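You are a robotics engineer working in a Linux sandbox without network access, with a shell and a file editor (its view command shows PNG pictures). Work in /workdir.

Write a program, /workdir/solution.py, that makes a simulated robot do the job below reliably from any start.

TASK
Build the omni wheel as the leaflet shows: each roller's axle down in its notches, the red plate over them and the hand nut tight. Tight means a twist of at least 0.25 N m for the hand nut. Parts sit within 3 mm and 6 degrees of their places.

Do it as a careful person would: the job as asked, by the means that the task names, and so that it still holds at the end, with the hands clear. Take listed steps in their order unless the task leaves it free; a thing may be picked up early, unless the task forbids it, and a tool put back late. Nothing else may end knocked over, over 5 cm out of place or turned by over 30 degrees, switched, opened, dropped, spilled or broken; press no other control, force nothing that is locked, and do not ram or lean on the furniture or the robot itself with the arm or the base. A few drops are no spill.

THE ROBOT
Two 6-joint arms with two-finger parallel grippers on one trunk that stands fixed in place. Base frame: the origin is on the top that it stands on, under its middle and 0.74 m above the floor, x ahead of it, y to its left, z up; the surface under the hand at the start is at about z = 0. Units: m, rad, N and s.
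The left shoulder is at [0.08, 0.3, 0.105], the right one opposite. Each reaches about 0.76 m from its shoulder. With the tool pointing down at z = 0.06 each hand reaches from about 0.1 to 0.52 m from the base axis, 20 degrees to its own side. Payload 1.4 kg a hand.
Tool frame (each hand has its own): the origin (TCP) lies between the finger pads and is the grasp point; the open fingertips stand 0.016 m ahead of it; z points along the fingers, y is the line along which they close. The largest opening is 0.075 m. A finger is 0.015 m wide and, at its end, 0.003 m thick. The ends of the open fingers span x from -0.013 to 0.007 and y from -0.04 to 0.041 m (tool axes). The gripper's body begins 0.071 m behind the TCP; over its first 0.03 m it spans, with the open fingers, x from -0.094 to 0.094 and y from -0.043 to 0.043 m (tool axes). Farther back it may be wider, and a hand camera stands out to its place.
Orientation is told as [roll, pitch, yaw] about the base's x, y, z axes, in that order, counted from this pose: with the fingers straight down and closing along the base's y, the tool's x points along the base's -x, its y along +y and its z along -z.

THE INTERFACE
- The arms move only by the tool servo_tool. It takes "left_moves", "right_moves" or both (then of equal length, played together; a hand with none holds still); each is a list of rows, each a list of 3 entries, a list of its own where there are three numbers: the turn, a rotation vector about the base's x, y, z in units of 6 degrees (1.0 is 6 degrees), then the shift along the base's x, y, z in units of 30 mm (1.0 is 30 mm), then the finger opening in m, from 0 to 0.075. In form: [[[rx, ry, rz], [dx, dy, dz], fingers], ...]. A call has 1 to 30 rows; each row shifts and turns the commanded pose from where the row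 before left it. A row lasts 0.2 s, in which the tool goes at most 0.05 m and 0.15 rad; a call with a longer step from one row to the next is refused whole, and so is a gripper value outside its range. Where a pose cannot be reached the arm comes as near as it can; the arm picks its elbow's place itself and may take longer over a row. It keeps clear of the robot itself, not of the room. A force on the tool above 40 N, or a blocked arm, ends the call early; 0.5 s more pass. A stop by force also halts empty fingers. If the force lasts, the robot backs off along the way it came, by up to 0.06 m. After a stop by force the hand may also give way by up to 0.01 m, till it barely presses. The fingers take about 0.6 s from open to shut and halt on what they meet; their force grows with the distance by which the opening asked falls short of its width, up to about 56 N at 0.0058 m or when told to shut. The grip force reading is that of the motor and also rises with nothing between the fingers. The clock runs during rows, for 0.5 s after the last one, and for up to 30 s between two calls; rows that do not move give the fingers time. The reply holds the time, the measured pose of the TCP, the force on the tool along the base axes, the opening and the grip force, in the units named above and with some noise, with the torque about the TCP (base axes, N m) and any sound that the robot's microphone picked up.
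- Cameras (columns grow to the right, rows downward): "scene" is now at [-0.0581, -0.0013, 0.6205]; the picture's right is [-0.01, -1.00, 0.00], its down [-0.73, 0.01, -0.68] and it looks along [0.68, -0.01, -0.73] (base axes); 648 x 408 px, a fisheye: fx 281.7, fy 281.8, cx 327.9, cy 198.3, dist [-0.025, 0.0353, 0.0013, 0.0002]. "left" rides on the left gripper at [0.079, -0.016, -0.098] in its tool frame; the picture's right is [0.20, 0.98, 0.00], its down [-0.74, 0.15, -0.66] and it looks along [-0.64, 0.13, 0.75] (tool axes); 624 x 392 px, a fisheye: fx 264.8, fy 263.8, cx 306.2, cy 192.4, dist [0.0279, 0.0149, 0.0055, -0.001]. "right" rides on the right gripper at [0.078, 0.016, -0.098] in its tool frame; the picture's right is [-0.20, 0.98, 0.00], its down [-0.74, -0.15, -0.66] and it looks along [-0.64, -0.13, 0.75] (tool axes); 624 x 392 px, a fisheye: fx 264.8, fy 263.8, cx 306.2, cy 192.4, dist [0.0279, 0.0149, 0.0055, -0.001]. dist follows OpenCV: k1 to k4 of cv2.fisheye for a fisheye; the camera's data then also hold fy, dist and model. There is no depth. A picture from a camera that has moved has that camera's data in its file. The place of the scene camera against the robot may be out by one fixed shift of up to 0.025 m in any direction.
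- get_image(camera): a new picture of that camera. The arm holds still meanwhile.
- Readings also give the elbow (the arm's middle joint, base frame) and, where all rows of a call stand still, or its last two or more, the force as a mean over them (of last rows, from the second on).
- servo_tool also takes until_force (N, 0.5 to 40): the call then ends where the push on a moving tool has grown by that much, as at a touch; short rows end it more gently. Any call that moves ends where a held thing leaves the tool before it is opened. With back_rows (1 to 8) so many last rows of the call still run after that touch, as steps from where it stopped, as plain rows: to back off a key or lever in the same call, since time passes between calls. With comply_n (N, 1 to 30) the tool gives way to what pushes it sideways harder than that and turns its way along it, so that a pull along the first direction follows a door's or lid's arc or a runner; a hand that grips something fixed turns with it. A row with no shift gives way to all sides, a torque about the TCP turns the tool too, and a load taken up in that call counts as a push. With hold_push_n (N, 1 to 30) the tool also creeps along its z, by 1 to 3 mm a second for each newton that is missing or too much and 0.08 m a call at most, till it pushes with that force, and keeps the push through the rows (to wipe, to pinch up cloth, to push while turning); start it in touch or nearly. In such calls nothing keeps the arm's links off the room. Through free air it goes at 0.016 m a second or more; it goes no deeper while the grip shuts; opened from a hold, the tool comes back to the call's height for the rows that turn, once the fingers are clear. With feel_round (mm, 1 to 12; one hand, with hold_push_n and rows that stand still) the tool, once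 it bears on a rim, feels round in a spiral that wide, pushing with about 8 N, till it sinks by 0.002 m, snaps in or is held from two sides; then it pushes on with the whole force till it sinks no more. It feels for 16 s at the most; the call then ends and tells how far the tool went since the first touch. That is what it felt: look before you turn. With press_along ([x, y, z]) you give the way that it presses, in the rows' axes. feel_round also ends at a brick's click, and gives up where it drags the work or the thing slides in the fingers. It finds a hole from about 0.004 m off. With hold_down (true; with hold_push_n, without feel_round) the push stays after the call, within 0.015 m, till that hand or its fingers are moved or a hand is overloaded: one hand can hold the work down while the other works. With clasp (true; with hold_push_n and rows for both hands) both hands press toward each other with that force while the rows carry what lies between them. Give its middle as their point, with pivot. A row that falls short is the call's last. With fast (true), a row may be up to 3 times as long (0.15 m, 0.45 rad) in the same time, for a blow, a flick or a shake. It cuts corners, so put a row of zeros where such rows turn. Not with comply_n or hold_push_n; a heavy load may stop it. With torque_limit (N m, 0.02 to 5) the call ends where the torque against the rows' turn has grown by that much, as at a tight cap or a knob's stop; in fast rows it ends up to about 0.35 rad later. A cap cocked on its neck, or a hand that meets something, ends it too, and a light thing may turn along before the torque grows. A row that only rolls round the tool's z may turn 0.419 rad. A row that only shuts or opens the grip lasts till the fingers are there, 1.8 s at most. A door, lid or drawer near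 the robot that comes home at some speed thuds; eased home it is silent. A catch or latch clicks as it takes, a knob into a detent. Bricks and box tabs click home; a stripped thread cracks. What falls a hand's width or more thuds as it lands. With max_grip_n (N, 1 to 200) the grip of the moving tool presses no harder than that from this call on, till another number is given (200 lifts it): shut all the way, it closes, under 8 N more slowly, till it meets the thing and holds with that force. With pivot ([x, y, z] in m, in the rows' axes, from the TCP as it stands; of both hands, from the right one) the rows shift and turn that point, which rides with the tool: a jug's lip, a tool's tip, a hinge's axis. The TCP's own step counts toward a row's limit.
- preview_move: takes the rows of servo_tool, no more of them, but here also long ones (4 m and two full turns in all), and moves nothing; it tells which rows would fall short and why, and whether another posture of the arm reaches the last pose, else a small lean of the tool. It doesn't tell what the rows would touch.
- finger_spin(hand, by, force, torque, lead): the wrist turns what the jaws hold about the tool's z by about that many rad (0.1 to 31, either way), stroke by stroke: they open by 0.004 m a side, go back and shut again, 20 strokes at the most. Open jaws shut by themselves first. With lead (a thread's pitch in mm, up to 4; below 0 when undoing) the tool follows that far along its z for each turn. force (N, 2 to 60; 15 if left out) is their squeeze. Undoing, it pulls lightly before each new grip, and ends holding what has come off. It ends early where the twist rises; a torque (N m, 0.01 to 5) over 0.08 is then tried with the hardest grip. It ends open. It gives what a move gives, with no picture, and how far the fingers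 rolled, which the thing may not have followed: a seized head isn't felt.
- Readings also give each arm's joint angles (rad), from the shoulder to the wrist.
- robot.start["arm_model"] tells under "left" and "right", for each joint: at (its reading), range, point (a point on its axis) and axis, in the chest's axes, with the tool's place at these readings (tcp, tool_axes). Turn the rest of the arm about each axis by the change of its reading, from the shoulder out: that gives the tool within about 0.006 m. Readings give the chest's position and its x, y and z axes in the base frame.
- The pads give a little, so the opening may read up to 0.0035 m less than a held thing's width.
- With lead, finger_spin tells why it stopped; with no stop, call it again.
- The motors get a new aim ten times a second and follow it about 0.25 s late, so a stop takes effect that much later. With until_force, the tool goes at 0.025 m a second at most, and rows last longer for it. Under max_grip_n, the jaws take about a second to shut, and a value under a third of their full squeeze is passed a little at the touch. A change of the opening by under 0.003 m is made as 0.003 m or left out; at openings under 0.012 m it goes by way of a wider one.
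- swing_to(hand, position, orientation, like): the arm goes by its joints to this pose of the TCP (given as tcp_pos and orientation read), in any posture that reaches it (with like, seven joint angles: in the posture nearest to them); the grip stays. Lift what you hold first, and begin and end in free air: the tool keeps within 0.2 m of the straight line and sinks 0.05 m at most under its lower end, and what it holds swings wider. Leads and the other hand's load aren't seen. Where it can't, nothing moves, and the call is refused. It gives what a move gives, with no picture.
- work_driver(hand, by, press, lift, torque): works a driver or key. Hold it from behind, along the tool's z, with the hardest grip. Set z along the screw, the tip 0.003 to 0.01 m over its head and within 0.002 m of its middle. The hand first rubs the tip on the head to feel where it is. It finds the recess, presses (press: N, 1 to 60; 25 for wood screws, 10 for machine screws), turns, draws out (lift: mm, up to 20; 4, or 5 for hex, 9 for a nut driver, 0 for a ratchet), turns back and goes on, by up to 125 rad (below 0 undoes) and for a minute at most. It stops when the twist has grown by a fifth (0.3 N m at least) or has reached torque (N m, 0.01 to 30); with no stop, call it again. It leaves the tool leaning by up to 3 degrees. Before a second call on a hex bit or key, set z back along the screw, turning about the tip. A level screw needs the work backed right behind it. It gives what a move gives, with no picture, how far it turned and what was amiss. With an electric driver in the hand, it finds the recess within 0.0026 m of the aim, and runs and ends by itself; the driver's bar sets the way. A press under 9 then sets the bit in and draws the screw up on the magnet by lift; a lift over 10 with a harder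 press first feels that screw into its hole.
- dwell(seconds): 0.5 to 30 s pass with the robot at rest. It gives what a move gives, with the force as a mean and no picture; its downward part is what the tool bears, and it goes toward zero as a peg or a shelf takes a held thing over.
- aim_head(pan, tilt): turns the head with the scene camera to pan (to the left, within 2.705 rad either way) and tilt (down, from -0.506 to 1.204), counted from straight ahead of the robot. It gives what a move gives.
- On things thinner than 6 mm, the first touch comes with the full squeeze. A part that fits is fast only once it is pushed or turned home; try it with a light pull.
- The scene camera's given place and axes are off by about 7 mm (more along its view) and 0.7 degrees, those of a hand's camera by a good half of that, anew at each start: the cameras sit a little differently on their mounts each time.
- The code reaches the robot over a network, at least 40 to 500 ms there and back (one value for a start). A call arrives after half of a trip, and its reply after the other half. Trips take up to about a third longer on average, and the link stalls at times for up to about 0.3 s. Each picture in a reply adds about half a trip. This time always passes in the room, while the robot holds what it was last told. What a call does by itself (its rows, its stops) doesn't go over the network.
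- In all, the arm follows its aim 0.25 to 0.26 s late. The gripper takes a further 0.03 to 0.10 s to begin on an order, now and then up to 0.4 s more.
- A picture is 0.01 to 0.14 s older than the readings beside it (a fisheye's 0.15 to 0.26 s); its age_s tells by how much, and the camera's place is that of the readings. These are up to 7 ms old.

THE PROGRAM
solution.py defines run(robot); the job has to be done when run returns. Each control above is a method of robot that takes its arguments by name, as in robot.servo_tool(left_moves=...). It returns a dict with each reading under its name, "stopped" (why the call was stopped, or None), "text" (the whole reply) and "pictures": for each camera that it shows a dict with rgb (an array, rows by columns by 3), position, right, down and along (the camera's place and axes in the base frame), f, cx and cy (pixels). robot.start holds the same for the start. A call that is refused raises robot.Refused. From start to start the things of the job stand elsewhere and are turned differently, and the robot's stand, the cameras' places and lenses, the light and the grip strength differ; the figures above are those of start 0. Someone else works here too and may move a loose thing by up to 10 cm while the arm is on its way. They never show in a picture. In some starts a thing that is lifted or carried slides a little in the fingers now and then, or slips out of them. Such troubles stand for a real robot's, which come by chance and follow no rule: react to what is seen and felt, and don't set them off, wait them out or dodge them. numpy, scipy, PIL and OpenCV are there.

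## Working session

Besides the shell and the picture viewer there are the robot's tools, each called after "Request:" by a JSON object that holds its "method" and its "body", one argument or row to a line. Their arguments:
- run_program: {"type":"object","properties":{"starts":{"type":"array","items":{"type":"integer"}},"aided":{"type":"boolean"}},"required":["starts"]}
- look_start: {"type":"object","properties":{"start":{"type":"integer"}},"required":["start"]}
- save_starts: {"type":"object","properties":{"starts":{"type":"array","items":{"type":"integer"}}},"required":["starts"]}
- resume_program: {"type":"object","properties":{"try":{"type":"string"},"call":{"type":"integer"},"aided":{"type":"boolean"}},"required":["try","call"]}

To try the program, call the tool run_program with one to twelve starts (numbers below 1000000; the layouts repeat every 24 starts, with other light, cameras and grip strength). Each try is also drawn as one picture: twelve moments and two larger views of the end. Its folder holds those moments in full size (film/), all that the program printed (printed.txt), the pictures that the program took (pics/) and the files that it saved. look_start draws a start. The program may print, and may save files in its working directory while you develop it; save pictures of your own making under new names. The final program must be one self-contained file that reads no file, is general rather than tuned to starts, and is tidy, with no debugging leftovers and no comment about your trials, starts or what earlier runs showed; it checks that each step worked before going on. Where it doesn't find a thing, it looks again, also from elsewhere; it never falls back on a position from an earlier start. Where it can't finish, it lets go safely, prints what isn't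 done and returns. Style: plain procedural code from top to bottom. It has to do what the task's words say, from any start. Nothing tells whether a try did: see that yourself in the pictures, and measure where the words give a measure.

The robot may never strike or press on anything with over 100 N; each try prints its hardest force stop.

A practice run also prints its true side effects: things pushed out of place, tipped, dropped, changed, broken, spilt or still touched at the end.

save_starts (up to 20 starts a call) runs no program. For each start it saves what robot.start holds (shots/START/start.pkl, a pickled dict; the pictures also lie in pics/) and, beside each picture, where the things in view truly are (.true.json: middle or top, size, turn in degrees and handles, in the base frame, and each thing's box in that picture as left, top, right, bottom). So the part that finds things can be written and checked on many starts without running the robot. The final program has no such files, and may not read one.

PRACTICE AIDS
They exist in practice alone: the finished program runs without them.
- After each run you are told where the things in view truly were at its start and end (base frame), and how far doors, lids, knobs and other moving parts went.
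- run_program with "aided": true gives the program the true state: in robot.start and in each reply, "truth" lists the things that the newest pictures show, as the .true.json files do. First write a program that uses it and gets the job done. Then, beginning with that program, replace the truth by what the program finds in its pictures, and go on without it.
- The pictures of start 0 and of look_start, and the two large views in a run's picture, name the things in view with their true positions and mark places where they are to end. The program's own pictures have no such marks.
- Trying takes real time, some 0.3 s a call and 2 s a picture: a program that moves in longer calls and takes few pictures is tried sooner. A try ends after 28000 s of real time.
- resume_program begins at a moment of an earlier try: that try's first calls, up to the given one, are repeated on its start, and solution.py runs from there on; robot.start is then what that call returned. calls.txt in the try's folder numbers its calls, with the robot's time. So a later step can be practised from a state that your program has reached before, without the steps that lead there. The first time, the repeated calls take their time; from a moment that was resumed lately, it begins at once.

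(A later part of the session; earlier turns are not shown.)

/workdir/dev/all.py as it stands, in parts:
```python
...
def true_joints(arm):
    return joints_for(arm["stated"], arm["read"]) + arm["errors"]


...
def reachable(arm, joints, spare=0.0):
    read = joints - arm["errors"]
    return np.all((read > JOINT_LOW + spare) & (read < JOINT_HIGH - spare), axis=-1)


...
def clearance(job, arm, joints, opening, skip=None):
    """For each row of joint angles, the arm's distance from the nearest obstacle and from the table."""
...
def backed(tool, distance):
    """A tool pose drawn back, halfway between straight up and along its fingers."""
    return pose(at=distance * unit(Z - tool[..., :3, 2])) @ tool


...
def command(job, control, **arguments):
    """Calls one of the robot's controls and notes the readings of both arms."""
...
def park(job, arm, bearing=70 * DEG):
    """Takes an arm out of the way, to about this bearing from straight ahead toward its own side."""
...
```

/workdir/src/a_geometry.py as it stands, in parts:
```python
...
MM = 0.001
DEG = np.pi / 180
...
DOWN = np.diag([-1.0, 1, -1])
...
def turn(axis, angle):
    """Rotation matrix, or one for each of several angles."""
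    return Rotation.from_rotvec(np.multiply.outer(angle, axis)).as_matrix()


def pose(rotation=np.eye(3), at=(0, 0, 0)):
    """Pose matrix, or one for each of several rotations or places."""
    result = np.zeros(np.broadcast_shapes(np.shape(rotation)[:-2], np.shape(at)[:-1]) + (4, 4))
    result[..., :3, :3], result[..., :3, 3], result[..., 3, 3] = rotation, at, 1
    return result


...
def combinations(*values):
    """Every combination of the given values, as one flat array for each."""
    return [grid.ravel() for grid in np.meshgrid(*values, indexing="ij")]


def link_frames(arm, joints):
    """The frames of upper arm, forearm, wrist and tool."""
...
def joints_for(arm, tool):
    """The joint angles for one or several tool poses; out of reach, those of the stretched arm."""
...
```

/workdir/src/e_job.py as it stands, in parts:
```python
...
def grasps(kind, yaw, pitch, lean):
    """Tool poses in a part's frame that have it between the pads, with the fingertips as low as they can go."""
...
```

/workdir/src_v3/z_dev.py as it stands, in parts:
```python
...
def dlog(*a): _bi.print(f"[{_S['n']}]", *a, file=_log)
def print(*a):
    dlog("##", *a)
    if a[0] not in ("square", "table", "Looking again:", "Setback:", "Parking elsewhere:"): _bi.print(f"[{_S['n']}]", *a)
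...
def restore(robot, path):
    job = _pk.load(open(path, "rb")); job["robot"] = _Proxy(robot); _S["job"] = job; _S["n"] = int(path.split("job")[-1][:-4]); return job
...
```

View /workdir/runs/026_start30/film.png

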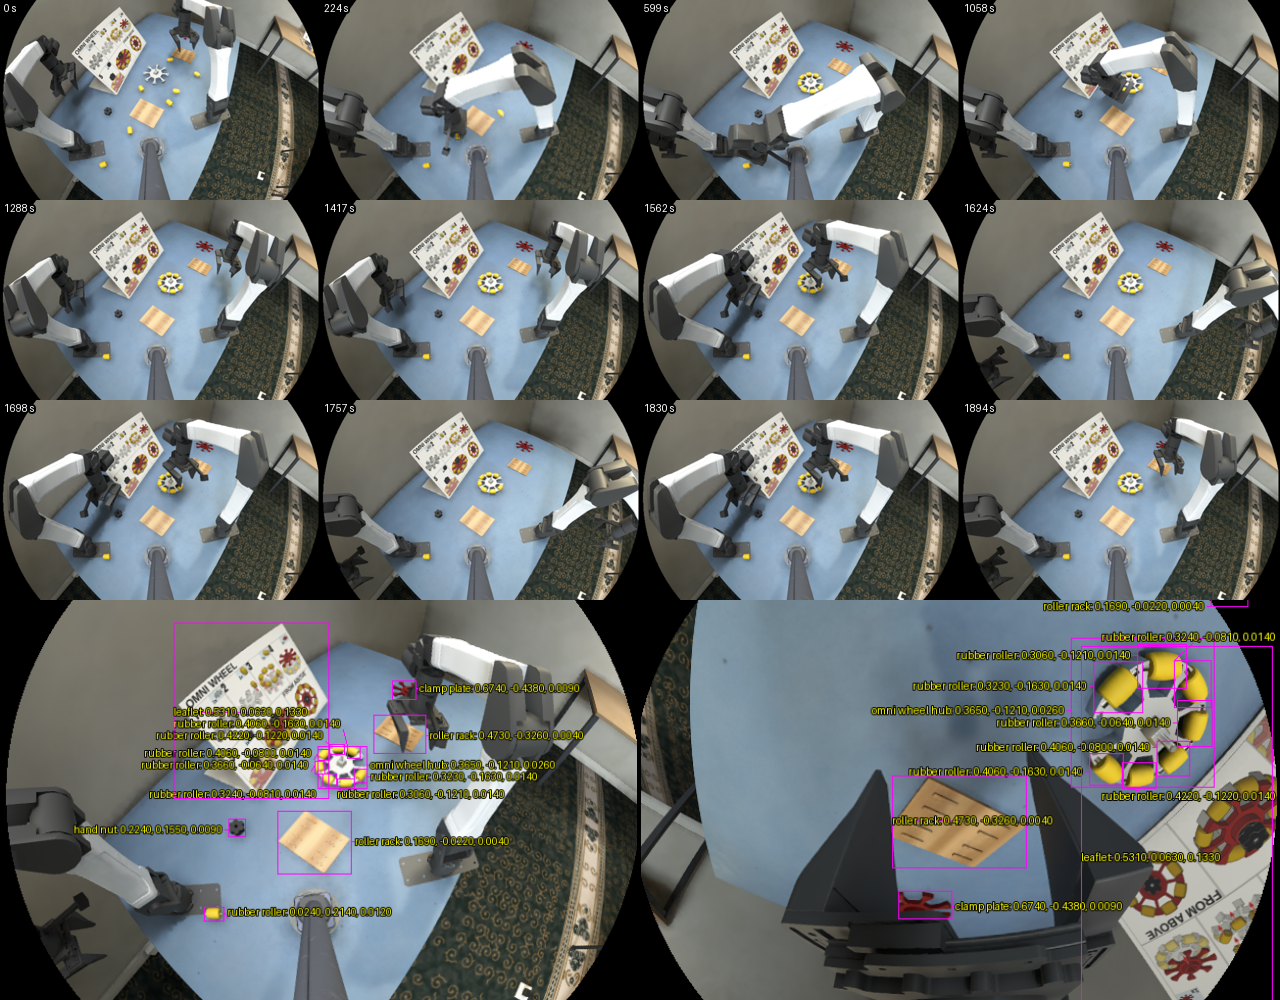

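```bash
cd /workdir && tail -50 runs/025_start8/solution.py; cat runs/024_start6/printed.txt | cut -c1-600 | head -30; grep -h 'grasp\|##' runs/023_start6/dbg.txt | cut -c1-160
```

```text
        arm, view, f, miss, sur = a; L = arm["landmark"]; t = _true(f["kind"], L[:3, 3])
        dlog("learn", f["kind"], f"fit {f['fit']:.2f} seen {f['seen']:.2f} sur {sur:.0f} miss", np.r_[miss[:3] / MM, miss[3:] / DEG], "err", arm["errors"] / DEG, "at", _mm(L), (t["centre"], t["yaw"], t["tilt"]) if t else "")
        _keep(tag, view, arm=arm, things=[dict(f, pose=L)])
    elif tag == "held":
        arm, view, f, u = a; H = arm["mount"] @ inv(view["camera"]) @ f["pose"]; t = _true(f["kind"], f["pose"][:3, 3])
        dlog("held", f["kind"], f"fit {f['fit']:.2f}/{u['fit']:.2f} seen {f['seen']:.2f}", H[:3, 3] / MM, "axis", H[:3, 0 if f["kind"] == "roller" else 2] / DEG, "was", arm["held"]["pose"][:3, 3] / MM, "at", f["pose"][:3, 3] / MM, (t["centre"], t["yaw"], t["tilt"]) if t else ""); _keep(tag, view, arm=arm, things=[f])
    elif tag == "missing":
        arm, view, t = a; dlog("missing", t["kind"], _mm(t["pose"])); _keep(tag, view, arm=arm, things=[t])
    elif tag == "seat":
        i, view, seat, r = a; _S["seat"].append(f"{i}:{r['fit']:.2f}/{off_seat(view, seat, r['pose'])/MM:.1f}" if r["fit"] else f"{i}:-")
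    elif tag == "seats":
        dlog("seats", a[0]["filled"] * 1, *_S["seat"]); _S["seat"] = []
    elif tag == "grasp":
        arm, t, c, hold = a; dlog("grasp", arm["name"], t["kind"], _mm(t["pose"]), round(c, 1), Rotation.from_matrix(hold[:3, :3] @ DOWN).as_euler("ZXY", True))
    elif tag == "line":
        R = tool_of(_S["job"]["builder"])[:3, :3]; dlog("line", a[0] / MM, a[1] @ R / MM, a[2] @ R / DEG)
    elif tag == "nut":
        job, view, f = a; t = _true("nut", np.zeros(3)); h = _true("hub", np.zeros(3)); dlog("nut", round(f["fit"], 2), _mm(inv(job["wheel"]["pose"]) @ f["pose"]), *[(x["centre"], x["yaw"], x["tilt"]) for x in (t, h) if x]); _keep(tag, view, things=[dict(f, kind="nut")])
    elif tag == "put": dlog("put", a[0]["name"], _mm(a[1]), round(a[2], 1))
    elif tag == "down": dlog("down", _mm(a[0]["pose"]))
    elif tag == "mark":
        job = a[0]; _S["job"] = job; dlog("MARK", *a[1:], round(_tm.time() - _S["t0"])); _pk.dump({k: v for k, v in job.items() if k != "robot"}, open(f"job{_S['n']}.pkl", "wb"))
    else: dlog(tag, *a)
def restore(robot, path):
    job = _pk.load(open(path, "rb")); job["robot"] = _Proxy(robot); _S["job"] = job; _S["n"] = int(path.split("job")[-1][:-4]); return job
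KEEP = True
import re
def run(robot):
    job = begin(robot); command(job, "dwell", seconds=0.5); rng = np.random.default_rng(1)
    L, R = job["arms"]; out = []
    def ask(arm, tools, opening):
        js = np.linspace(true_joints(arm), joints_for(arm, tools[0]), 10)
        aims = [arm["aim"], *link_frames(arm, js[1:])[-1], *tools[1:]]
        rows = [[(spin / (6 * DEG)).tolist(), (shift / (30 * MM)).tolist(), opening] for shift, spin in map(difference, aims, aims[1:])]
        r = robot.preview_move(**{arm["name"] + "_moves": rows})
        out.append((arm["name"], opening, np.array(aims), r["text"], true_joints(L if arm is R else R)))
    def tries(arm, centre, n, far):
        k = 0
        while k < n:
            b = rng.uniform(-np.pi, np.pi); Rm = turn(Z, rng.uniform(0, 2 * np.pi)) @ turn(Y, rng.uniform(-50, 25) * DEG) @ DOWN
            tools = pose(Rm, centre + np.outer(np.linspace(far, 0.05, 20), turn(Z, b) @ X) + rng.choice([0.02, 0.02, 0.07]) * Z)
            ok = reachable(arm, joints_for(arm, tools), 0.03); ok[1:] &= abs(np.diff(joints_for(arm, tools), axis=0)).max(1) < .3
            m = int(np.argmin(np.r_[ok, False]))
            if m > 13: ask(arm, tools[:m], float(rng.choice([0.0, 0.038, 0.056]))); k += 1
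    tries(L, L["base"], 400, 0.24)
    js = np.linspace(true_joints(L), joints_for(L, pose(turn(Z, 70 * DEG), L["base"]) @ pose(DOWN, (0.25, 0, 0.13))), 20)
    follow(job, L, link_frames(L, js[1:])[-1])
    tries(R, L["base"], 250, 0.22)
    tries(R, np.zeros(3), 400, 0.22)
    _pk.dump(out, open("prev.pkl", "wb"))
[0] 0.33 ['stopped', 'text', 'left hand would fall short', 'truth', 'pictures'] left hand would fall short: row 7, 8, 9, 10, 11, 12, 13 (row 7: joint 4 at its end (1 is at the shoulder); short by 0.011 m and 0.14 rad; no clear posture reaches the last pose from here)
[0] 0.25 ['stopped', 'text', 'left hand would fall short', 'truth', 'pictures'] left hand would fall short: row 12, 13 (row 12: the arm would meet the robot's body; short by 0.004 m and 0.0 rad; no clear posture reaches the last pose from here)
[0] 0.2 ['stopped', 'text', 'left hand would fall short', 'truth', 'pictures'] left hand would fall short: row 11, 12, 13 (row 11: joint 4 at its end (1 is at the shoulder); short by 0.019 m and 0.087 rad; no clear posture reaches the last pose from here)
[0] 0.24 ['stopped', 'text', 'left hand would fall short', 'truth', 'pictures'] left hand would fall short: row 12, 13 (row 12: the arm would meet the robot's body; short by 0.018 m and 0.0 rad; no clear posture reaches the last pose from here)
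[0] 0.14 every row is in reach
[0] 0.14 every row is in reach None
[3] ## table [27. 26. 28. 11.] [0.6 0.3 0.2 1. ] [0.7 0.7 0. ]
[22] grasp right roller [ 235.2 -184.7   11.6   -0.    -0.    61.2] 0.5 [-0.  0.  0.]
[43] grasp right roller [ 305.1 -332.6   11.6    0.    -0.    29.9] 0.1 [-0.  0.  0.]
[63] grasp right roller [106.2  70.   10.8   0.   -0.   -6.6] 0.5 [-0.  0.  0.]
[83] grasp right roller [ 185.6 -133.7   11.1    0.    -0.1   28.2] 0.2 [-0.  0.  0.]
[105] grasp right roller [298.9 -25.4  11.2  -0.    0.1  16.4] 0.4 [-0.  0.  0.]
[125] grasp right roller [ 446.7 -226.7   11.2   -0.1    0.1   75.8] 0.5 [-0.  0.  0.]
[145] grasp right roller [ 613.6 -335.2   11.7    0.     0.   148.3] 2.5 [180.   0. -30.]
[148] grasp right roller [ 596.8 -336.5   12.     0.1   -1.4 -175.9] 2.3 [180.   0. -30.]
[163] grasp right roller [ 409.  -426.5   11.6    0.     0.   -18. ] 0.3 [-0.  0.  0.]
[165] grasp right roller [ 399.  -421.8   11.9    0.4    1.9   -0.6] 0.2 [-0.  0.  0.]
[186] grasp left roller [-14.8 217.1  10.7   0.   -0.   98.9] 3.0 [180.   0.  10.]
[186] ## Setback: the left arm finds no free way
[196] grasp left roller [-14.9 217.2  10.6   0.   -0.   99.3] 5.7 [180.   0.  10.]
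[199] grasp left roller [ -6.5 217.6  12.    0.9  -0.7  95.9] 6.9 [180.  10.   0.]
[205] ## Setback: the left arm fell short by 26 mm
[217] grasp left roller [-14.8 217.6  10.7   0.   -0.  100.1] 5.1 [180.   0.  10.]
[222] ## Setback: the left arm fell short by 17 mm
[234] grasp left roller [-15.  217.2  10.7   0.   -0.  100.7] 7.1 [180.  10.   0.]
[237] grasp left roller [ -9.8 217.4  12.    0.9  -0.8  96.2] 7.2 [180.  10.   0.]
[243] ## Setback: the left arm fell short by 27 mm
[253] grasp right roller [-15.  217.2  10.7   0.   -0.  100.5] 15.0 [ 30.   0. -38.]
[257] ## Setback: the right arm fell short by 9 mm
[267] grasp left roller [-16.8 216.6  10.7   0.   -0.   96.6] 12.7 [180.  10.   0.]
[270] grasp left roller [ -9.2 217.7  12.    1.1  -0.9  95.9] 16.5 [180.  10.   0.]
[277] ## Setback: the left arm fell short by 26 mm
[289] grasp left roller [-16.8 216.4  10.7   0.   -0.   97.6] 13.8 [180.  10.   0.]
[293] grasp left roller [ -9.8 217.6  12.    1.6  -1.5  96.2] 10.5 [180.  10.   0.]
[299] ## Setback: the left arm fell short by 26 mm
[311] grasp left roller [-16.8 216.1  10.7   0.   -0.   99.1] 16.5 [180.   0.   0.]
[316] ## Setback: the left arm fell short by 9 mm
[326] grasp right roller [-16.6 216.1  10.7   0.   -0.   99.1] 16.9 [-105.2   19.3    5.4]
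[329] grasp right roller [-15.4 216.5  17.2  -0.1   0.1  96.1] 16.4 [-102.4   19.4    5.3]
[339] grasp right roller [-15.1 216.   16.9  -0.1  -0.   96.1] 16.3 [-102.6   19.3    5.5]
[349] grasp right roller [-15.7 216.5  17.9  -0.3   0.2  95.4] 16.5 [-101.8   19.6    5.5]
[359] grasp right roller [-15.8 216.6  18.2  -0.3   0.3  95.2] 16.5 [-101.5   19.6    5.5]
[369] grasp right roller [-15.8 216.6  18.4  -0.4   0.3  94.8] 16.5 [-101.2   19.7    5.5]
[379] grasp right roller [-12.8 204.   11.8   0.   -0.   82.9] 16.0 [-89.2  19.3   5.4]
[381] grasp right roller [ -7.1 203.4  12.3   2.1  -2.3  85.5] 16.0 [-92.4  16.5   5.2]
[391] grasp right roller [-11.5 186.2  11.9  -0.    0.  157.5] 7.4 [ -0. -10. -45.]
[394] grasp right roller [ -0.8 184.8  12.1  -1.9   2.3  71.2] 7.1 [ -0.  10. -20.]
[414] grasp right roller [326.5 -79.8  14.1   2.6  -2.3  45.7] 5.6 [-0.  0.  0.]
[420] ## Setback: the fingers don't get down beside the roller
[433] ## square hub [4.1 7.6]
[434] grasp right plate [ 685.2 -444.2    0.3   -0.6   -0.3   31.3] 3.5 [-30.   0. -45.]
[437] grasp right plate [ 675.8 -442.2    1.3   -0.3   -0.    30.5] 3.2 [-30.   0. -45.]
[454] grasp right plate [ 298.6 -301.2    2.6   -0.6   -0.1    0. ] 0.3 [90.  0.  0.]
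[464] ## square plate [4.7 2.2]
[483] grasp right nut [223.5 155.8  -1.3  -0.    0.    4.7] 1.4 [ 60.   0. -10.]
[498] grasp right nut [240.4  80.7  -0.    0.2  -0.1 -30.1] 0.3 [-0.  0.  0.]
[647] ## The wheel is built; the nut took 0.47 N m.
```

```bash
cd /workdir && cat build.sh && cat > dev/x_prev.py <<'EOF'
def run(robot):
    job = restore(robot, "/workdir/runs/026_start30/job202.pkl"); command(job, "dwell", seconds=0.5)
    L, R = job["arms"]; out = []
    park(job, R, 20 * DEG)
    thing = min((t for t in job["things"] if t["kind"] == "roller"), key=lambda t: t["pose"][0, 3])
    thing["pose"] = pose(turn(Z, 97 * DEG), (-0.013, 0.216, 0.012))
    yaw, pitch, lean = combinations(np.arange(24) * 15 * DEG, np.array([42, 34, 25, 10, 0, -10, -20, -30, -38, -45, -50]) * DEG, np.array([0, -10, 10, -20, 20, -30, 30]) * DEG)
    tools = thing["pose"] @ grasps("roller", yaw, pitch, lean)
    for arm, stage in ((L, pose(turn(Z, -100 * DEG), L["base"]) @ pose(DOWN, (0.13, 0, 0.15))), (R, pose(turn(Z, 88 * DEG), R["base"]) @ pose(turn(Y, -30 * DEG) @ DOWN, (0.45, 0, 0.13)))):
        js = joints_for(arm, tools)
        ok = np.flatnonzero(reachable(arm, js, 0.0))
        dlog(arm["name"], len(ok))
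        for k in ok:
            opening = float(np.interp(abs(np.sin(yaw[k])), [0, 1], [34 * MM, 54 * MM]))
            gap, height = clearance(job, arm, js[k][None], opening, thing)
            if gap[0] < -0.02: continue
            path = np.vstack([np.linspace(true_joints(arm), joints_for(arm, stage), 12)[1:], np.linspace(joints_for(arm, stage), joints_for(arm, backed(tools[k], 0.04)), 10)[1:]])
            aims = [arm["aim"], *link_frames(arm["stated"], np.vstack([path, js[k]]) - arm["errors"])[-1]]
            texts = []
            for a in (aims, [aims[0], aims[-1]]):
                rows = [[(spin / (6 * DEG)).tolist(), (shift / (30 * MM)).tolist(), opening] for shift, spin in map(difference, a, a[1:])]
                t = _tm.time(); texts.append(robot.preview_move(**{arm["name"] + "_moves": rows})["text"]); texts.append(round(_tm.time() - t, 2))
            out.append((arm["name"], np.array([yaw[k], pitch[k], lean[k]]) / DEG, gap[0], js[k] - arm["errors"], texts))
            dlog(*out[-1])
    _pk.dump(out, open("prev.pkl", "wb"))
EOF
./build.sh dev/x_prev.py
```

```text
#!/bin/bash
# usage: build.sh extra.py  -> development solution.py
cd /workdir; cat src/[a-y]_*.py src/z_dev.py "$@" > solution.py; python -m py_compile solution.py
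```

Request:
{"method": "resume_program", "body": {
  "try": "026_start30",
  "call": 202,
  "aided": true
}}

```text
start 30: the program ran to its end; ended at 784 s after 851 calls; force stops 0; side effects: none; picture: runs/027_start30/film.png
truly, at the start (base frame, m): omni wheel hub middle [0.365, -0.12, 0.026], turned -45.0 degrees; rubber roller middle [0.184, -0.134, 0.012], turned 27.0 degrees; rubber roller middle [0.296, -0.027, 0.012], turned 17.0 degrees; rubber roller middle [-0.014, 0.216, 0.012], turned 99.0 degrees; rubber roller middle [0.105, 0.069, 0.012], turned 173.0 degrees; rubber roller middle [0.441, -0.225, 0.012], turned -99.0 degrees; rubber roller middle [0.595, -0.332, 0.012], turned 6.0 degrees; rubber roller middle [0.301, -0.331, 0.012], turned -146.0 degrees; rubber roller middle [0.233, -0.184, 0.012], turned -117.0 degrees; clamp plate middle [0.674, -0.438, 0.009], turned 121.0 degrees; hand nut middle [0.224, 0.155, 0.009], turned 124.0 degrees; roller rack middle [0.473, -0.326, 0.004], turned -45.0 degrees; leaflet middle [0.531, 0.063, 0.133], turned -34.0 degrees; roller rack middle [0.169, -0.022, 0.004], turned -45.0 degrees
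truly, at the end (base frame, m): omni wheel hub middle [0.365, -0.121, 0.026], turned -45.0 degrees; rubber roller middle [0.323, -0.163, 0.014], turned -46.0 degrees; rubber roller middle [0.366, -0.064, 0.014], turned 0.0 degrees; rubber roller middle [-0.014, 0.216, 0.012], turned 99.0 degrees; rubber roller middle [0.406, -0.08, 0.014], turned 135.0 degrees; rubber roller middle [0.422, -0.122, 0.014], turned -91.0 degrees; rubber roller middle [0.406, -0.163, 0.014], turned 45.0 degrees; rubber roller middle [0.306, -0.121, 0.014], turned -90.0 degrees; rubber roller middle [0.324, -0.081, 0.014], turned -135.0 degrees; clamp plate middle [0.674, -0.438, 0.009], turned 121.0 degrees; hand nut middle [0.224, 0.155, 0.009], turned 124.0 degrees; roller rack middle [0.473, -0.326, 0.004], turned -45.0 degrees; roller rack middle [0.169, -0.022, 0.004], turned -45.0 degrees
```

```bash
cd /workdir && cat > dev/t_prev2.py <<'EOF'
import pickle,collections,re,numpy as np
np.set_printoptions(precision=2,suppress=True,linewidth=200)
D=pickle.load(open('/workdir/runs/027_start30/prev.pkl','rb'))
c=collections.Counter()
for n,a,g,j,t in D:
    ok='every row' in t[0]
    c[n,ok,re.sub(r'[-\d., ]+',' ',t[2])[-70:]]+=1
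for k,v in c.items(): print(k,v)
for name in('left','right'):
    for lo,hi in((-20,-10),(-10,-5),(-5,0),(0,5),(5,10),(10,20),(20,99)):
        s=[('every row' in t[0]) for n,a,g,j,t in D if n==name and lo<=g*1000<hi]
        print(name,lo,hi,len(s),sum(s))
for n,a,g,j,t in D:
    if 'every row' in t[0] or g>0.004: print(n,a,round(g*1000),j,t[0][-110:-40],t[1],t[3])
EOF
python dev/t_prev2.py | cut -c1-170 | head -120
```

```text
('left', False, ' short by m and rad; no clear posture reaches the last pose from here)') 191
('left', False, 'rom here; it does with the tool turned by [ ] rad about the base axes)') 61
('left', True, ' short by m and rad; another posture of the arm reaches the last pose)') 10
('left', False, ' short by m and rad; another posture of the arm reaches the last pose)') 18
('left', True, 'rom here; it does with the tool turned by [ ] rad about the base axes)') 2
('right', False, ' short by m and rad; no clear posture reaches the last pose from here)') 41
('right', False, 'rom here; it does with the tool turned by [ ] rad about the base axes)') 22
('right', True, 'rom here; it does with the tool turned by [ ] rad about the base axes)') 6
('right', True, ' short by m and rad; another posture of the arm reaches the last pose)') 71
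('right', True, 'every row is in reach') 1
('right', False, ' short by m and rad; another posture of the arm reaches the last pose)') 1
left -20 -10 127 1
left -10 -5 47 4
left -5 0 30 3
left 0 5 29 2
left 5 10 29 1
left 10 20 20 1
left 20 99 0 0
right -20 -10 104 45
right -10 -5 23 19
right -5 0 12 11
right 0 5 3 3
right 5 10 0 0
right 10 20 0 0
right 20 99 0 0
left [ 15. -10. -20.] 8 [-2.45 -0.22  0.9  -0.27 -0.05 -1.87] m would meet the robot's body; short by 0.036 m and 0.0 rad; no clear  0.38 0.3
left [ 15. -10. -30.] 8 [-2.49 -0.03  0.81 -0.2  -0.02 -1.81] m would meet the robot's body; short by 0.026 m and 0.0 rad; no clear  0.33 0.27
left [ 15. -20. -20.] 5 [-2.28 -0.14  0.85 -0.21 -0.14 -2.04] m would meet the robot's body; short by 0.037 m and 0.0 rad; no clear  0.71 0.55
left [ 15. -20. -30.] 8 [-2.34  0.03  0.77 -0.15 -0.11 -1.94]  end (1 is at the shoulder); short by 0.001 m and 0.105 rad; no clear  0.67 0.44
left [ 30. -10. -20.] 7 [-2.36 -0.2   0.89 -0.29 -0.11 -1.71] m would meet the robot's body; short by 0.036 m and 0.0 rad; no clear  0.58 0.27
left [ 30. -10. -30.] 8 [-2.38 -0.01  0.79 -0.21 -0.1  -1.68] m would meet the robot's body; short by 0.026 m and 0.0 rad; no clear  0.33 0.44
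left [ 45.   0. -10.] 7 [-2.49 -0.38  0.99 -0.42 -0.03 -1.33] would meet the robot's body; short by 0.004 m and 0.087 rad; no clear  0.34 0.31
left [ 45.   0. -20.] 9 [-2.44 -0.17  0.89 -0.34 -0.06 -1.38] m would meet the robot's body; short by 0.036 m and 0.0 rad; no clear  0.53 0.29
left [ 45.   0. -30.] 10 [-2.42  0.01  0.79 -0.25 -0.07 -1.42] m would meet the robot's body; short by 0.026 m and 0.0 rad; no clear  0.55 0.46
left [ 45. -10. -20.] 8 [-2.27 -0.2   0.88 -0.31 -0.17 -1.55] m would meet the robot's body; short by 0.036 m and 0.0 rad; no clear  0.33 0.47
left [ 60.  10. -20.] 13 [-2.5  -0.08  0.85 -0.35 -0.   -1.09] m would meet the robot's body; short by 0.033 m and 0.0 rad; no clear  0.58 0.55
left [ 60.  10. -30.] 13 [-2.43  0.08  0.76 -0.26 -0.05 -1.18] m would meet the robot's body; short by 0.023 m and 0.0 rad; no clear  0.59 0.53
left [ 60.   0. -10.] 12 [-2.41 -0.35  0.97 -0.44 -0.06 -1.15] would meet the robot's body; short by 0.006 m and 0.087 rad; no clear  0.6 0.53
left [ 60.   0. -20.] 13 [-2.34 -0.16  0.87 -0.36 -0.11 -1.23] m would meet the robot's body; short by 0.036 m and 0.0 rad; no clear  0.58 0.54
left [ 60. -10. -20.] 9 [-2.17 -0.21  0.89 -0.34 -0.22 -1.39] m would meet the robot's body; short by 0.037 m and 0.0 rad; no clear  0.51 0.4
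left [ 75.  25. -30.] 18 [-2.48  0.25  0.69 -0.23  0.01 -0.94] aches the last pose from here; it does with the tool turned by [0.227, 0.45 0.25
left [ 75.  10. -10.] 19 [-2.48 -0.19  0.91 -0.44  0.02 -0.83] aches the last pose from here; it does with the tool turned by [0.244, 0.32 0.32
left [ 75.  10. -20.] 13 [-2.38 -0.05  0.83 -0.36 -0.06 -0.96]  0.25 0.28
left [75.  0.  0.] 6 [-2.47 -0.5   1.05 -0.52  0.02 -0.82] aches the last pose from here; it does with the tool turned by [0.524, 0.52 0.29
left [ 75.   0. -10.] 19 [-2.34 -0.33  0.96 -0.46 -0.09 -0.96] aches the last pose from here; it does with the tool turned by [0.262, 0.31 0.72
left [ 75.   0. -20.] 4 [-2.24 -0.15  0.87 -0.38 -0.16 -1.08]  0.26 0.26
left [ 75. -10. -10.] 9 [-2.16 -0.43  1.   -0.45 -0.22 -1.13] ches the last pose from here; it does with the tool turned by [-0.07,  0.36 0.31
left [ 75. -10. -20.] 10 [-2.08 -0.23  0.9  -0.37 -0.27 -1.22] hes the last pose from here; it does with the tool turned by [-0.035,  0.31 0.26
left [ 90.  42. -30.] 13 [-2.48  0.48  0.58 -0.15  0.04 -0.74]  would meet the robot's body; short by 0.01 m and 0.175 rad; another p 0.38 0.28
left [ 90.  34. -20.] 18 [-2.48  0.3   0.67 -0.26  0.06 -0.64] would meet the robot's body; short by 0.003 m and 0.052 rad; another p 0.46 0.35
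left [ 90.  25. -20.] 5 [-2.41  0.17  0.73 -0.31  0.   -0.7 ] would meet the robot's body; short by 0.006 m and 0.087 rad; another p 0.46 0.28
left [ 90.  10. -10.] 7 [-2.37 -0.17  0.89 -0.45 -0.02 -0.67]  0.25 0.31
left [ 90.  10. -20.] -8 [-2.26 -0.04  0.82 -0.37 -0.11 -0.82]  0.29 0.28
left [ 90.   0. -20.] -2 [-2.14 -0.17  0.88 -0.4  -0.2  -0.92]  0.24 0.25
left [ 90. -10. -10.] 5 [-2.1  -0.46  1.01 -0.48 -0.23 -0.92] ches the last pose from here; it does with the tool turned by [0.209,  0.31 0.42
left [ 90. -10. -20.] 15 [-1.99 -0.27  0.93 -0.41 -0.31 -1.05] aches the last pose from here; it does with the tool turned by [0.209, 0.3 0.25
left [ 90. -10. -30.] -10 [-1.91 -0.08  0.84 -0.32 -0.37 -1.15]  0.43 0.47
left [ 90. -20. -20.] 5 [-1.81 -0.34  0.97 -0.4  -0.43 -1.2 ] eaches the last pose from here; it does with the tool turned by [0.244 0.38 0.28
left [ 90. -20. -30.] -3 [-1.75 -0.13  0.88 -0.32 -0.47 -1.28]  0.24 0.28
left [105.  42. -10.] 6 [-2.45  0.41  0.63 -0.25  0.09 -0.35] would meet the robot's body; short by 0.009 m and 0.105 rad; another p 0.35 0.26
left [105.  10. -20.] -18 [-2.15 -0.05  0.82 -0.39 -0.16 -0.68]  0.23 0.26
left [105.   0. -20.] 0 [-2.04 -0.2   0.89 -0.43 -0.24 -0.76]  0.3 0.36
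left [105. -10. -20.] -6 [-1.9  -0.33  0.96 -0.45 -0.34 -0.87]  0.27 0.28
left [105. -10. -30.] -7 [-1.8  -0.14  0.88 -0.37 -0.42 -1.  ]  0.24 0.61
left [105. -20. -30.] 4 [-1.64 -0.22  0.94 -0.37 -0.52 -1.12]  0.24 0.27
left [120.  34.  10.] 7 [-2.45  0.26  0.7  -0.33  0.19  0.05] would meet the robot's body; short by 0.015 m and 0.122 rad; another p 0.41 0.29
left [135.  34.  30.] 7 [-2.47  0.36  0.64 -0.23  0.29  0.49] aches the last pose from here; it does with the tool turned by [-0.07, 0.3 0.32
left [135.  25.  20.] 6 [-2.44  0.15  0.74 -0.35  0.24  0.33] hes the last pose from here; it does with the tool turned by [-0.227,  0.31 0.32
left [150.  10.  20.] 6 [-2.41 -0.08  0.84 -0.42  0.25  0.49] m would meet the robot's body; short by 0.033 m and 0.0 rad; no clear  0.31 0.36
left [150.   0.  20.] 6 [-2.5  -0.25  0.93 -0.47  0.32  0.54] m would meet the robot's body; short by 0.034 m and 0.0 rad; no clear  0.29 0.33
left [165.  10.  30.] 5 [-2.39  0.07  0.76 -0.32  0.29  0.79] m would meet the robot's body; short by 0.024 m and 0.0 rad; no clear  0.38 0.36
left [165.   0.  20.] 8 [-2.4  -0.2   0.9  -0.44  0.28  0.71] m would meet the robot's body; short by 0.034 m and 0.0 rad; no clear  0.33 0.45
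left [180.   0.  20.] 11 [-2.29 -0.17  0.88 -0.41  0.24  0.87] m would meet the robot's body; short by 0.034 m and 0.0 rad; no clear  0.29 0.48
left [180.   0.  30.] 11 [-2.38 -0.01  0.8  -0.32  0.32  0.99] m would meet the robot's body; short by 0.024 m and 0.0 rad; no clear  0.3 0.38
left [180. -10.  20.] 11 [-2.44 -0.28  0.93 -0.42  0.35  0.99] m would meet the robot's body; short by 0.034 m and 0.0 rad; no clear  0.39 0.38
left [195. -10.  20.] 7 [-2.35 -0.24  0.9  -0.38  0.31  1.16] m would meet the robot's body; short by 0.034 m and 0.0 rad; no clear  0.32 0.36
left [195. -10.  30.] 11 [-2.41 -0.04  0.81 -0.29  0.35  1.24] m would meet the robot's body; short by 0.024 m and 0.0 rad; no clear  0.31 0.35
left [210. -20.  20.] 7 [-2.44 -0.22  0.9  -0.31  0.38  1.51] m would meet the robot's body; short by 0.035 m and 0.0 rad; no clear  0.28 0.34
left [210. -20.  30.] 11 [-2.45 -0.02  0.8  -0.24  0.39  1.52] m would meet the robot's body; short by 0.024 m and 0.0 rad; no clear  0.28 0.35
left [225. -20.  20.] 5 [-2.35 -0.18  0.87 -0.28  0.32  1.67] m would meet the robot's body; short by 0.031 m and 0.0 rad; no clear  0.31 0.36
left [225. -20.  30.] 4 [-2.33  0.01  0.77 -0.2   0.32  1.65] s end (1 is at the shoulder); short by 0.004 m and 0.07 rad; no clear  0.27 0.32
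left [225. -30.  30.] 13 [-2.48  0.05  0.77 -0.16  0.4   1.79]  end (1 is at the shoulder); short by 0.008 m and 0.087 rad; no clear  0.28 0.67
left [240. -20.  20.] 6 [-2.25 -0.15  0.86 -0.24  0.26  1.83] aches the last pose from here; it does with the tool turned by [0.419, 0.29 0.32
left [240. -30.  20.] 13 [-2.41 -0.07  0.83 -0.19  0.35  2.  ] eaches the last pose from here; it does with the tool turned by [0.192 0.28 0.31
left [240. -30.  30.] 5 [-2.36  0.09  0.74 -0.13  0.32  1.91] eaches the last pose from here; it does with the tool turned by [0.192 0.32 0.34
left [240. -38.  30.] 18 [-2.47  0.16  0.72 -0.09  0.38  2.01] eaches the last pose from here; it does with the tool turned by [0.175 0.34 0.36
left [255. -20.  20.] 8 [-2.15 -0.14  0.85 -0.22  0.19  1.98] eaches the last pose from here; it does with the tool turned by [0.244 0.27 0.4
left [270. -10.  20.] 5 [-1.89 -0.25  0.92 -0.26  0.03  1.98] would meet the robot's body; short by 0.005 m and 0.087 rad; no clear  0.37 0.28
right [ 45. -20. -10.] -14 [ 1.74  0.76 -0.39 -0.78  0.16  0.77]  0.21 0.31
right [ 45. -30. -20.] -12 [ 1.74  0.55  0.03 -1.24  0.16  0.82]  0.26 0.32
right [ 45. -38. -20.] -11 [ 1.7   0.5   0.17 -1.41  0.29  0.84]  0.24 0.28
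right [ 45. -45. -20.] -15 [ 1.66  0.47  0.28 -1.57  0.4   0.84]  0.25 0.44
right [ 60. -10. -10.] -20 [ 1.77  0.9  -0.64 -0.54  0.09  1.  ]  0.25 0.31
right [ 60. -20. -10.] -7 [ 1.72  0.78 -0.41 -0.73  0.26  1.04]  0.66 0.32
right [ 60. -20. -20.] -17 [ 1.75  0.63 -0.14 -1.01  0.16  1.05]  0.24 0.26
right [ 60. -30. -10.] -14 [ 1.66  0.69 -0.24 -0.9   0.43  1.07]  0.25 0.4
right [ 60. -30. -20.] -6 [ 1.69  0.57  0.   -1.17  0.34  1.08]  0.29 0.27
right [ 60. -38. -10.] -18 [ 1.61  0.65 -0.13 -1.03  0.57  1.08]  0.24 0.32
right [ 60. -38. -20.] -10 [ 1.64  0.54  0.09 -1.28  0.49  1.1 ]  0.23 0.26
right [ 60. -38. -30.] -8 [ 1.67  0.46  0.29 -1.54  0.4   1.14]  0.24 0.24
right [ 60. -45. -20.] -14 [ 1.6   0.53  0.16 -1.39  0.62  1.11]  0.23 0.28
right [ 60. -45. -30.] -9 [ 1.62  0.46  0.34 -1.63  0.55  1.15]  0.27 0.24
right [ 60. -50. -20.] -18 [ 1.57  0.53  0.2  -1.46  0.71  1.11]  0.25 0.25
right [ 60. -50. -30.] -12 [ 1.59  0.47  0.37 -1.7   0.65  1.15]  0.23 0.24
right [ 75. -10. -10.] -15 [ 1.76  0.87 -0.6  -0.54  0.16  1.27]  0.24 0.25
right [ 75. -20. -10.] -4 [ 1.7   0.81 -0.48 -0.63  0.34  1.32]  0.22 0.26
right [ 75. -20. -20.] -8 [ 1.71  0.64 -0.15 -0.96  0.29  1.32]  0.23 0.31
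right [ 75. -20. -30.] -16 [ 1.73  0.52  0.11 -1.26  0.23  1.33]  0.23 0.23
right [ 75. -30. -10.] -17 [ 1.63  0.77 -0.39 -0.7   0.52  1.37]  0.23 0.27
right [ 75. -30. -20.] -5 [ 1.65  0.61 -0.09 -1.02  0.48  1.37]  0.22 0.25
right [ 75. -30. -30.] 0 [ 1.66  0.5   0.16 -1.32  0.44  1.38]  0.22 0.25
right [ 75. -38. -10.] -18 [ 1.59  0.77 -0.35 -0.75  0.67  1.4 ]  0.33 0.23
right [ 75. -38. -20.] -10 [ 1.6   0.62 -0.06 -1.06  0.64  1.41]  0.24 0.26
right [ 75. -38. -30.] -5 [ 1.61  0.51  0.18 -1.36  0.61  1.41]  0.27 0.28
right [ 75. -45. -20.] -14 [ 1.55  0.63 -0.04 -1.09  0.78  1.44]  0.24 0.31
right [ 75. -45. -30.] -9 [ 1.56  0.53  0.18 -1.38  0.76  1.45]  0.28 0.23
right [ 75. -50. -20.] -17 [ 1.52  0.65 -0.04 -1.1   0.88  1.46]  0.23 0.25
right [ 75. -50. -30.] -12 [ 1.53  0.56  0.18 -1.39  0.87  1.47]  0.23 0.26
right [ 90. -10. -10.] -10 [ 1.74  0.87 -0.59 -0.5   0.21  1.54]  0.23 0.24
right [ 90. -10. -20.] -17 [ 1.75  0.67 -0.22 -0.85  0.2   1.54]  0.24 0.26
```

```bash
cd /workdir && python - <<'EOF'
import pickle,numpy as np
np.set_printoptions(precision=2,suppress=True,linewidth=200)
D=pickle.load(open('/workdir/runs/027_start30/prev.pkl','rb'))
for n,a,g,j,t in D:
    if n=='right' and (g>-0.006 or a[0]%180<20 or a[0]%180>160): print(n,a,round(g*1000),j,t[0][-120:-50])
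print(D[30][4])
EOF
grep -n 'put right\|put left\|grasp .*roller' runs/02[36]_start*/dbg.txt | awk '{print}' | grep -v '\[ *-\?0\. \|\[180\. ' | grep grasp | grep -v 'start30\|start6/' | cut -c1-150 | head -40
```

```text
right [  0. -20.   0.] -13 [ 1.72  0.85 -0.54 -0.7   0.04 -0.01] 9: the arm would meet the robot's body; short by 0.01 m and 0.017 rad;
right [  0. -30.   0.] -13 [ 1.73  0.66 -0.18 -1.05  0.03 -0.01] posture reaches the last pose from here; it does with the tool turned 
right [  0. -30.  10.] -17 [ 1.66  0.66 -0.17 -1.05  0.21 -0.04] : the arm would meet the robot's body; short by 0.012 m and 0.017 rad;
right [  0. -30.  20.] -18 [ 1.6   0.67 -0.17 -1.06  0.39 -0.07] : the arm would meet the robot's body; short by 0.005 m and 0.017 rad;
right [  0. -38.   0.] -13 [ 1.73  0.56  0.05 -1.31  0.02 -0.  ] 9: the arm would meet the robot's body; short by 0.01 m and 0.017 rad;
right [  0. -38.  10.] -10 [ 1.67  0.56  0.06 -1.32  0.2  -0.06] : the arm would meet the robot's body; short by 0.014 m and 0.035 rad;
right [  0. -38.  20.] -14 [ 1.6   0.57  0.06 -1.34  0.37 -0.12] : the arm would meet the robot's body; short by 0.006 m and 0.017 rad;
right [  0. -45.  10.] -11 [ 1.67  0.49  0.23 -1.55  0.18 -0.08] : the arm would meet the robot's body; short by 0.004 m and 0.017 rad;
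right [  0. -45.  20.] -15 [ 1.61  0.5   0.23 -1.57  0.35 -0.17] : the arm would meet the robot's body; short by 0.009 m and 0.035 rad;
right [  0. -50.  10.] -12 [ 1.67  0.46  0.34 -1.72  0.17 -0.1 ] : the arm would meet the robot's body; short by 0.006 m and 0.017 rad;
right [  0. -50.  20.] -17 [ 1.61  0.47  0.34 -1.74  0.33 -0.2 ] : the arm would meet the robot's body; short by 0.012 m and 0.052 rad;
right [ 15. -20.   0.] -16 [ 1.71  0.85 -0.55 -0.68  0.13  0.25]  18: the arm would meet the other arm; short by 0.006 m and 0.017 rad;
right [ 15. -30.   0.] -19 [ 1.7   0.67 -0.19 -1.03  0.17  0.25] : the arm would meet the robot's body; short by 0.007 m and 0.017 rad;
right [ 15. -38.   0.] -19 [ 1.68  0.57  0.03 -1.29  0.21  0.24] : the arm would meet the robot's body; short by 0.008 m and 0.035 rad;
right [ 15. -38. -10.] -19 [ 1.75  0.54  0.08 -1.34  0.04  0.3 ] 21: the arm would meet the robot's body; short by 0.024 m and 0.0 rad;
right [ 15. -45.   0.] -14 [ 1.67  0.51  0.2  -1.52  0.24  0.23] 9: the arm would meet the robot's body; short by 0.01 m and 0.052 rad;
right [ 15. -45.  10.] -16 [ 1.61  0.54  0.15 -1.45  0.4   0.15] : the arm would meet the robot's body; short by 0.003 m and 0.017 rad;
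right [ 15. -45.  20.] -19 [ 1.56  0.58  0.09 -1.41  0.56  0.08] : the arm would meet the robot's body; short by 0.008 m and 0.052 rad;
right [ 15. -50.   0.] -10 [ 1.66  0.48  0.31 -1.68  0.27  0.22] : the arm would meet the robot's body; short by 0.003 m and 0.017 rad;
right [ 15. -50.  10.] -13 [ 1.61  0.5   0.26 -1.63  0.42  0.13] : the arm would meet the robot's body; short by 0.006 m and 0.035 rad;
right [ 15. -50.  20.] -17 [ 1.55  0.54  0.21 -1.59  0.57  0.03] 8: the arm would meet the robot's body; short by 0.011 m and 0.07 rad;
right [ 75. -20. -10.] -4 [ 1.7   0.81 -0.48 -0.63  0.34  1.32] 
right [ 75. -30. -20.] -5 [ 1.65  0.61 -0.09 -1.02  0.48  1.37] 
right [ 75. -30. -30.] 0 [ 1.66  0.5   0.16 -1.32  0.44  1.38] 
right [ 75. -38. -30.] -5 [ 1.61  0.51  0.18 -1.36  0.61  1.41] 
right [ 90. -20. -20.] -1 [ 1.68  0.67 -0.22 -0.84  0.4   1.61] 
right [ 90. -20. -30.] 1 [ 1.68  0.54  0.06 -1.16  0.4   1.61] 
right [ 90. -30. -30.] -2 [ 1.61  0.57  0.03 -1.12  0.61  1.68] 
right [105. -10. -30.] -2 [ 1.7   0.55  0.04 -1.1   0.34  1.83] 
right [105. -20. -20.] -6 [ 1.65  0.74 -0.35 -0.66  0.48  1.91] 
right [105. -20. -30.] 1 [ 1.63  0.6  -0.05 -0.98  0.54  1.92] 
right [255.   0.  20.] -5 [ 1.68  0.65 -0.16 -0.87 -0.04 -1.78] 
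right [270.   0.  20.] -4 [ 1.64  0.68 -0.21 -0.86  0.06 -1.5 ] 
right [270.   0.  30.] -1 [ 1.64  0.55  0.06 -1.18  0.07 -1.5 ] 
right [285.   0.  30.] -3 [ 1.59  0.61 -0.03 -1.11  0.22 -1.23] ar posture reaches the last pose from here; it does with the tool turn
right [285. -10.  20.] -5 [ 1.67  0.68 -0.23 -0.87 -0.03 -1.28] 
right [285. -10.  30.] 4 [ 1.66  0.55  0.05 -1.19  0.02 -1.29] 
right [300. -20.  20.] -6 [ 1.7   0.63 -0.13 -1.   -0.09 -1.06] 
right [300. -20.  30.] -2 [ 1.67  0.52  0.1  -1.28 -0.   -1.08] 
right [345. -20.   0.] -13 [ 1.74  0.86 -0.56 -0.67 -0.06 -0.26] 19: the arm would meet the robot's body; short by 0.004 m and 0.0 rad;
right [345. -20.  10.] -19 [ 1.68  0.8  -0.45 -0.77  0.12 -0.27] 9: the arm would meet the robot's body; short by 0.01 m and 0.017 rad;
right [345. -30.  10.] -10 [ 1.69  0.63 -0.12 -1.1   0.06 -0.29] : the arm would meet the robot's body; short by 0.007 m and 0.017 rad;
right [345. -30.  20.] -15 [ 1.63  0.6  -0.05 -1.19  0.24 -0.33] : the arm would meet the robot's body; short by 0.013 m and 0.052 rad;
right [345. -38.  10.] -11 [ 1.71  0.54  0.09 -1.34  0.01 -0.3 ] 21: the arm would meet the robot's body; short by 0.022 m and 0.0 rad;
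right [345. -38.  20.] -15 [ 1.65  0.51  0.15 -1.43  0.17 -0.37] sture reaches the last pose from here; it does with the tool turned by
right [345. -45.  20.] -15 [ 1.67  0.46  0.3  -1.65  0.11 -0.39] : the arm would meet the robot's body; short by 0.009 m and 0.035 rad;
right [345. -45.  30.] -19 [ 1.61  0.46  0.36 -1.75  0.27 -0.48] sture reaches the last pose from here; it does with the tool turned by
right [345. -50.  20.] -14 [ 1.69  0.44  0.4  -1.8   0.06 -0.4 ] : the arm would meet the robot's body; short by 0.013 m and 0.052 rad;
right [345. -50.  30.] -17 [ 1.63  0.44  0.45 -1.9   0.21 -0.51] : the arm would meet the robot's body; short by 0.007 m and 0.035 rad;
["left hand would fall short: row 19, 20, 21 (row 19: the arm would meet the robot's body; short by 0.006 m and 0.087 rad; no clear posture reaches the last pose from here)", 0.6, "left hand would fall short: row 1 (row 1: the arm would meet the robot's body; short by 0.217 m and 0.89 rad; no clear posture reaches the last pose from here)", 0.53]
runs/023_start14/dbg.txt:387:[222] grasp right roller [ 186.1 -301.5   12.7   -0.    -0.     1.1] 5.8 [-60.   0.  10.]
runs/023_start14/dbg.txt:391:[224] grasp right roller [ 181.5 -297.    11.8    0.1    0.9   -1.1] 5.5 [-45.   0.   0.]
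runs/023_start17/dbg.txt:385:[224] grasp right roller [ 680.5 -645.8   11.5   -0.     0.    61.3] 17.4 [-25.9 -52.3 -20.3]
runs/023_start17/dbg.txt:390:[227] grasp right roller [ 665.9 -634.3   12.4   -0.2    0.3   56.4] 10.8 [-90.   0. -50.]
runs/023_start22/dbg.txt:396:[217] grasp right roller [376.2 290.   11.9  -0.5   0.    7.7] 11.3 [ 45.  10. -50.]
runs/023_start22/dbg.txt:465:[259] grasp right roller [ 151.3 -235.9   12.4    0.1   -0.1   61.2] 8.6 [30. 10.  0.]
runs/023_start22/dbg.txt:469:[261] grasp right roller [ 152.6 -241.7   11.6    0.2   -0.4   57.9] 9.5 [30. 10. 25.]
runs/023_start3/dbg.txt:294:[167] grasp right roller [ 633.2 -278.4   11.5    0.    -0.    85.8] 7.3 [-60.   0. -30.]
runs/026_start31/dbg.txt:295:[174] grasp right roller [ 662.1 -531.9   13.6    0.3   -1.9    7. ] 7.2 [-15.   0. -45.]
runs/026_start44/dbg.txt:291:[171] grasp right roller [ 577.6 -269.2   11.9    0.    -0.   151.3] 9.8 [-105.  -10.  -20.]
```

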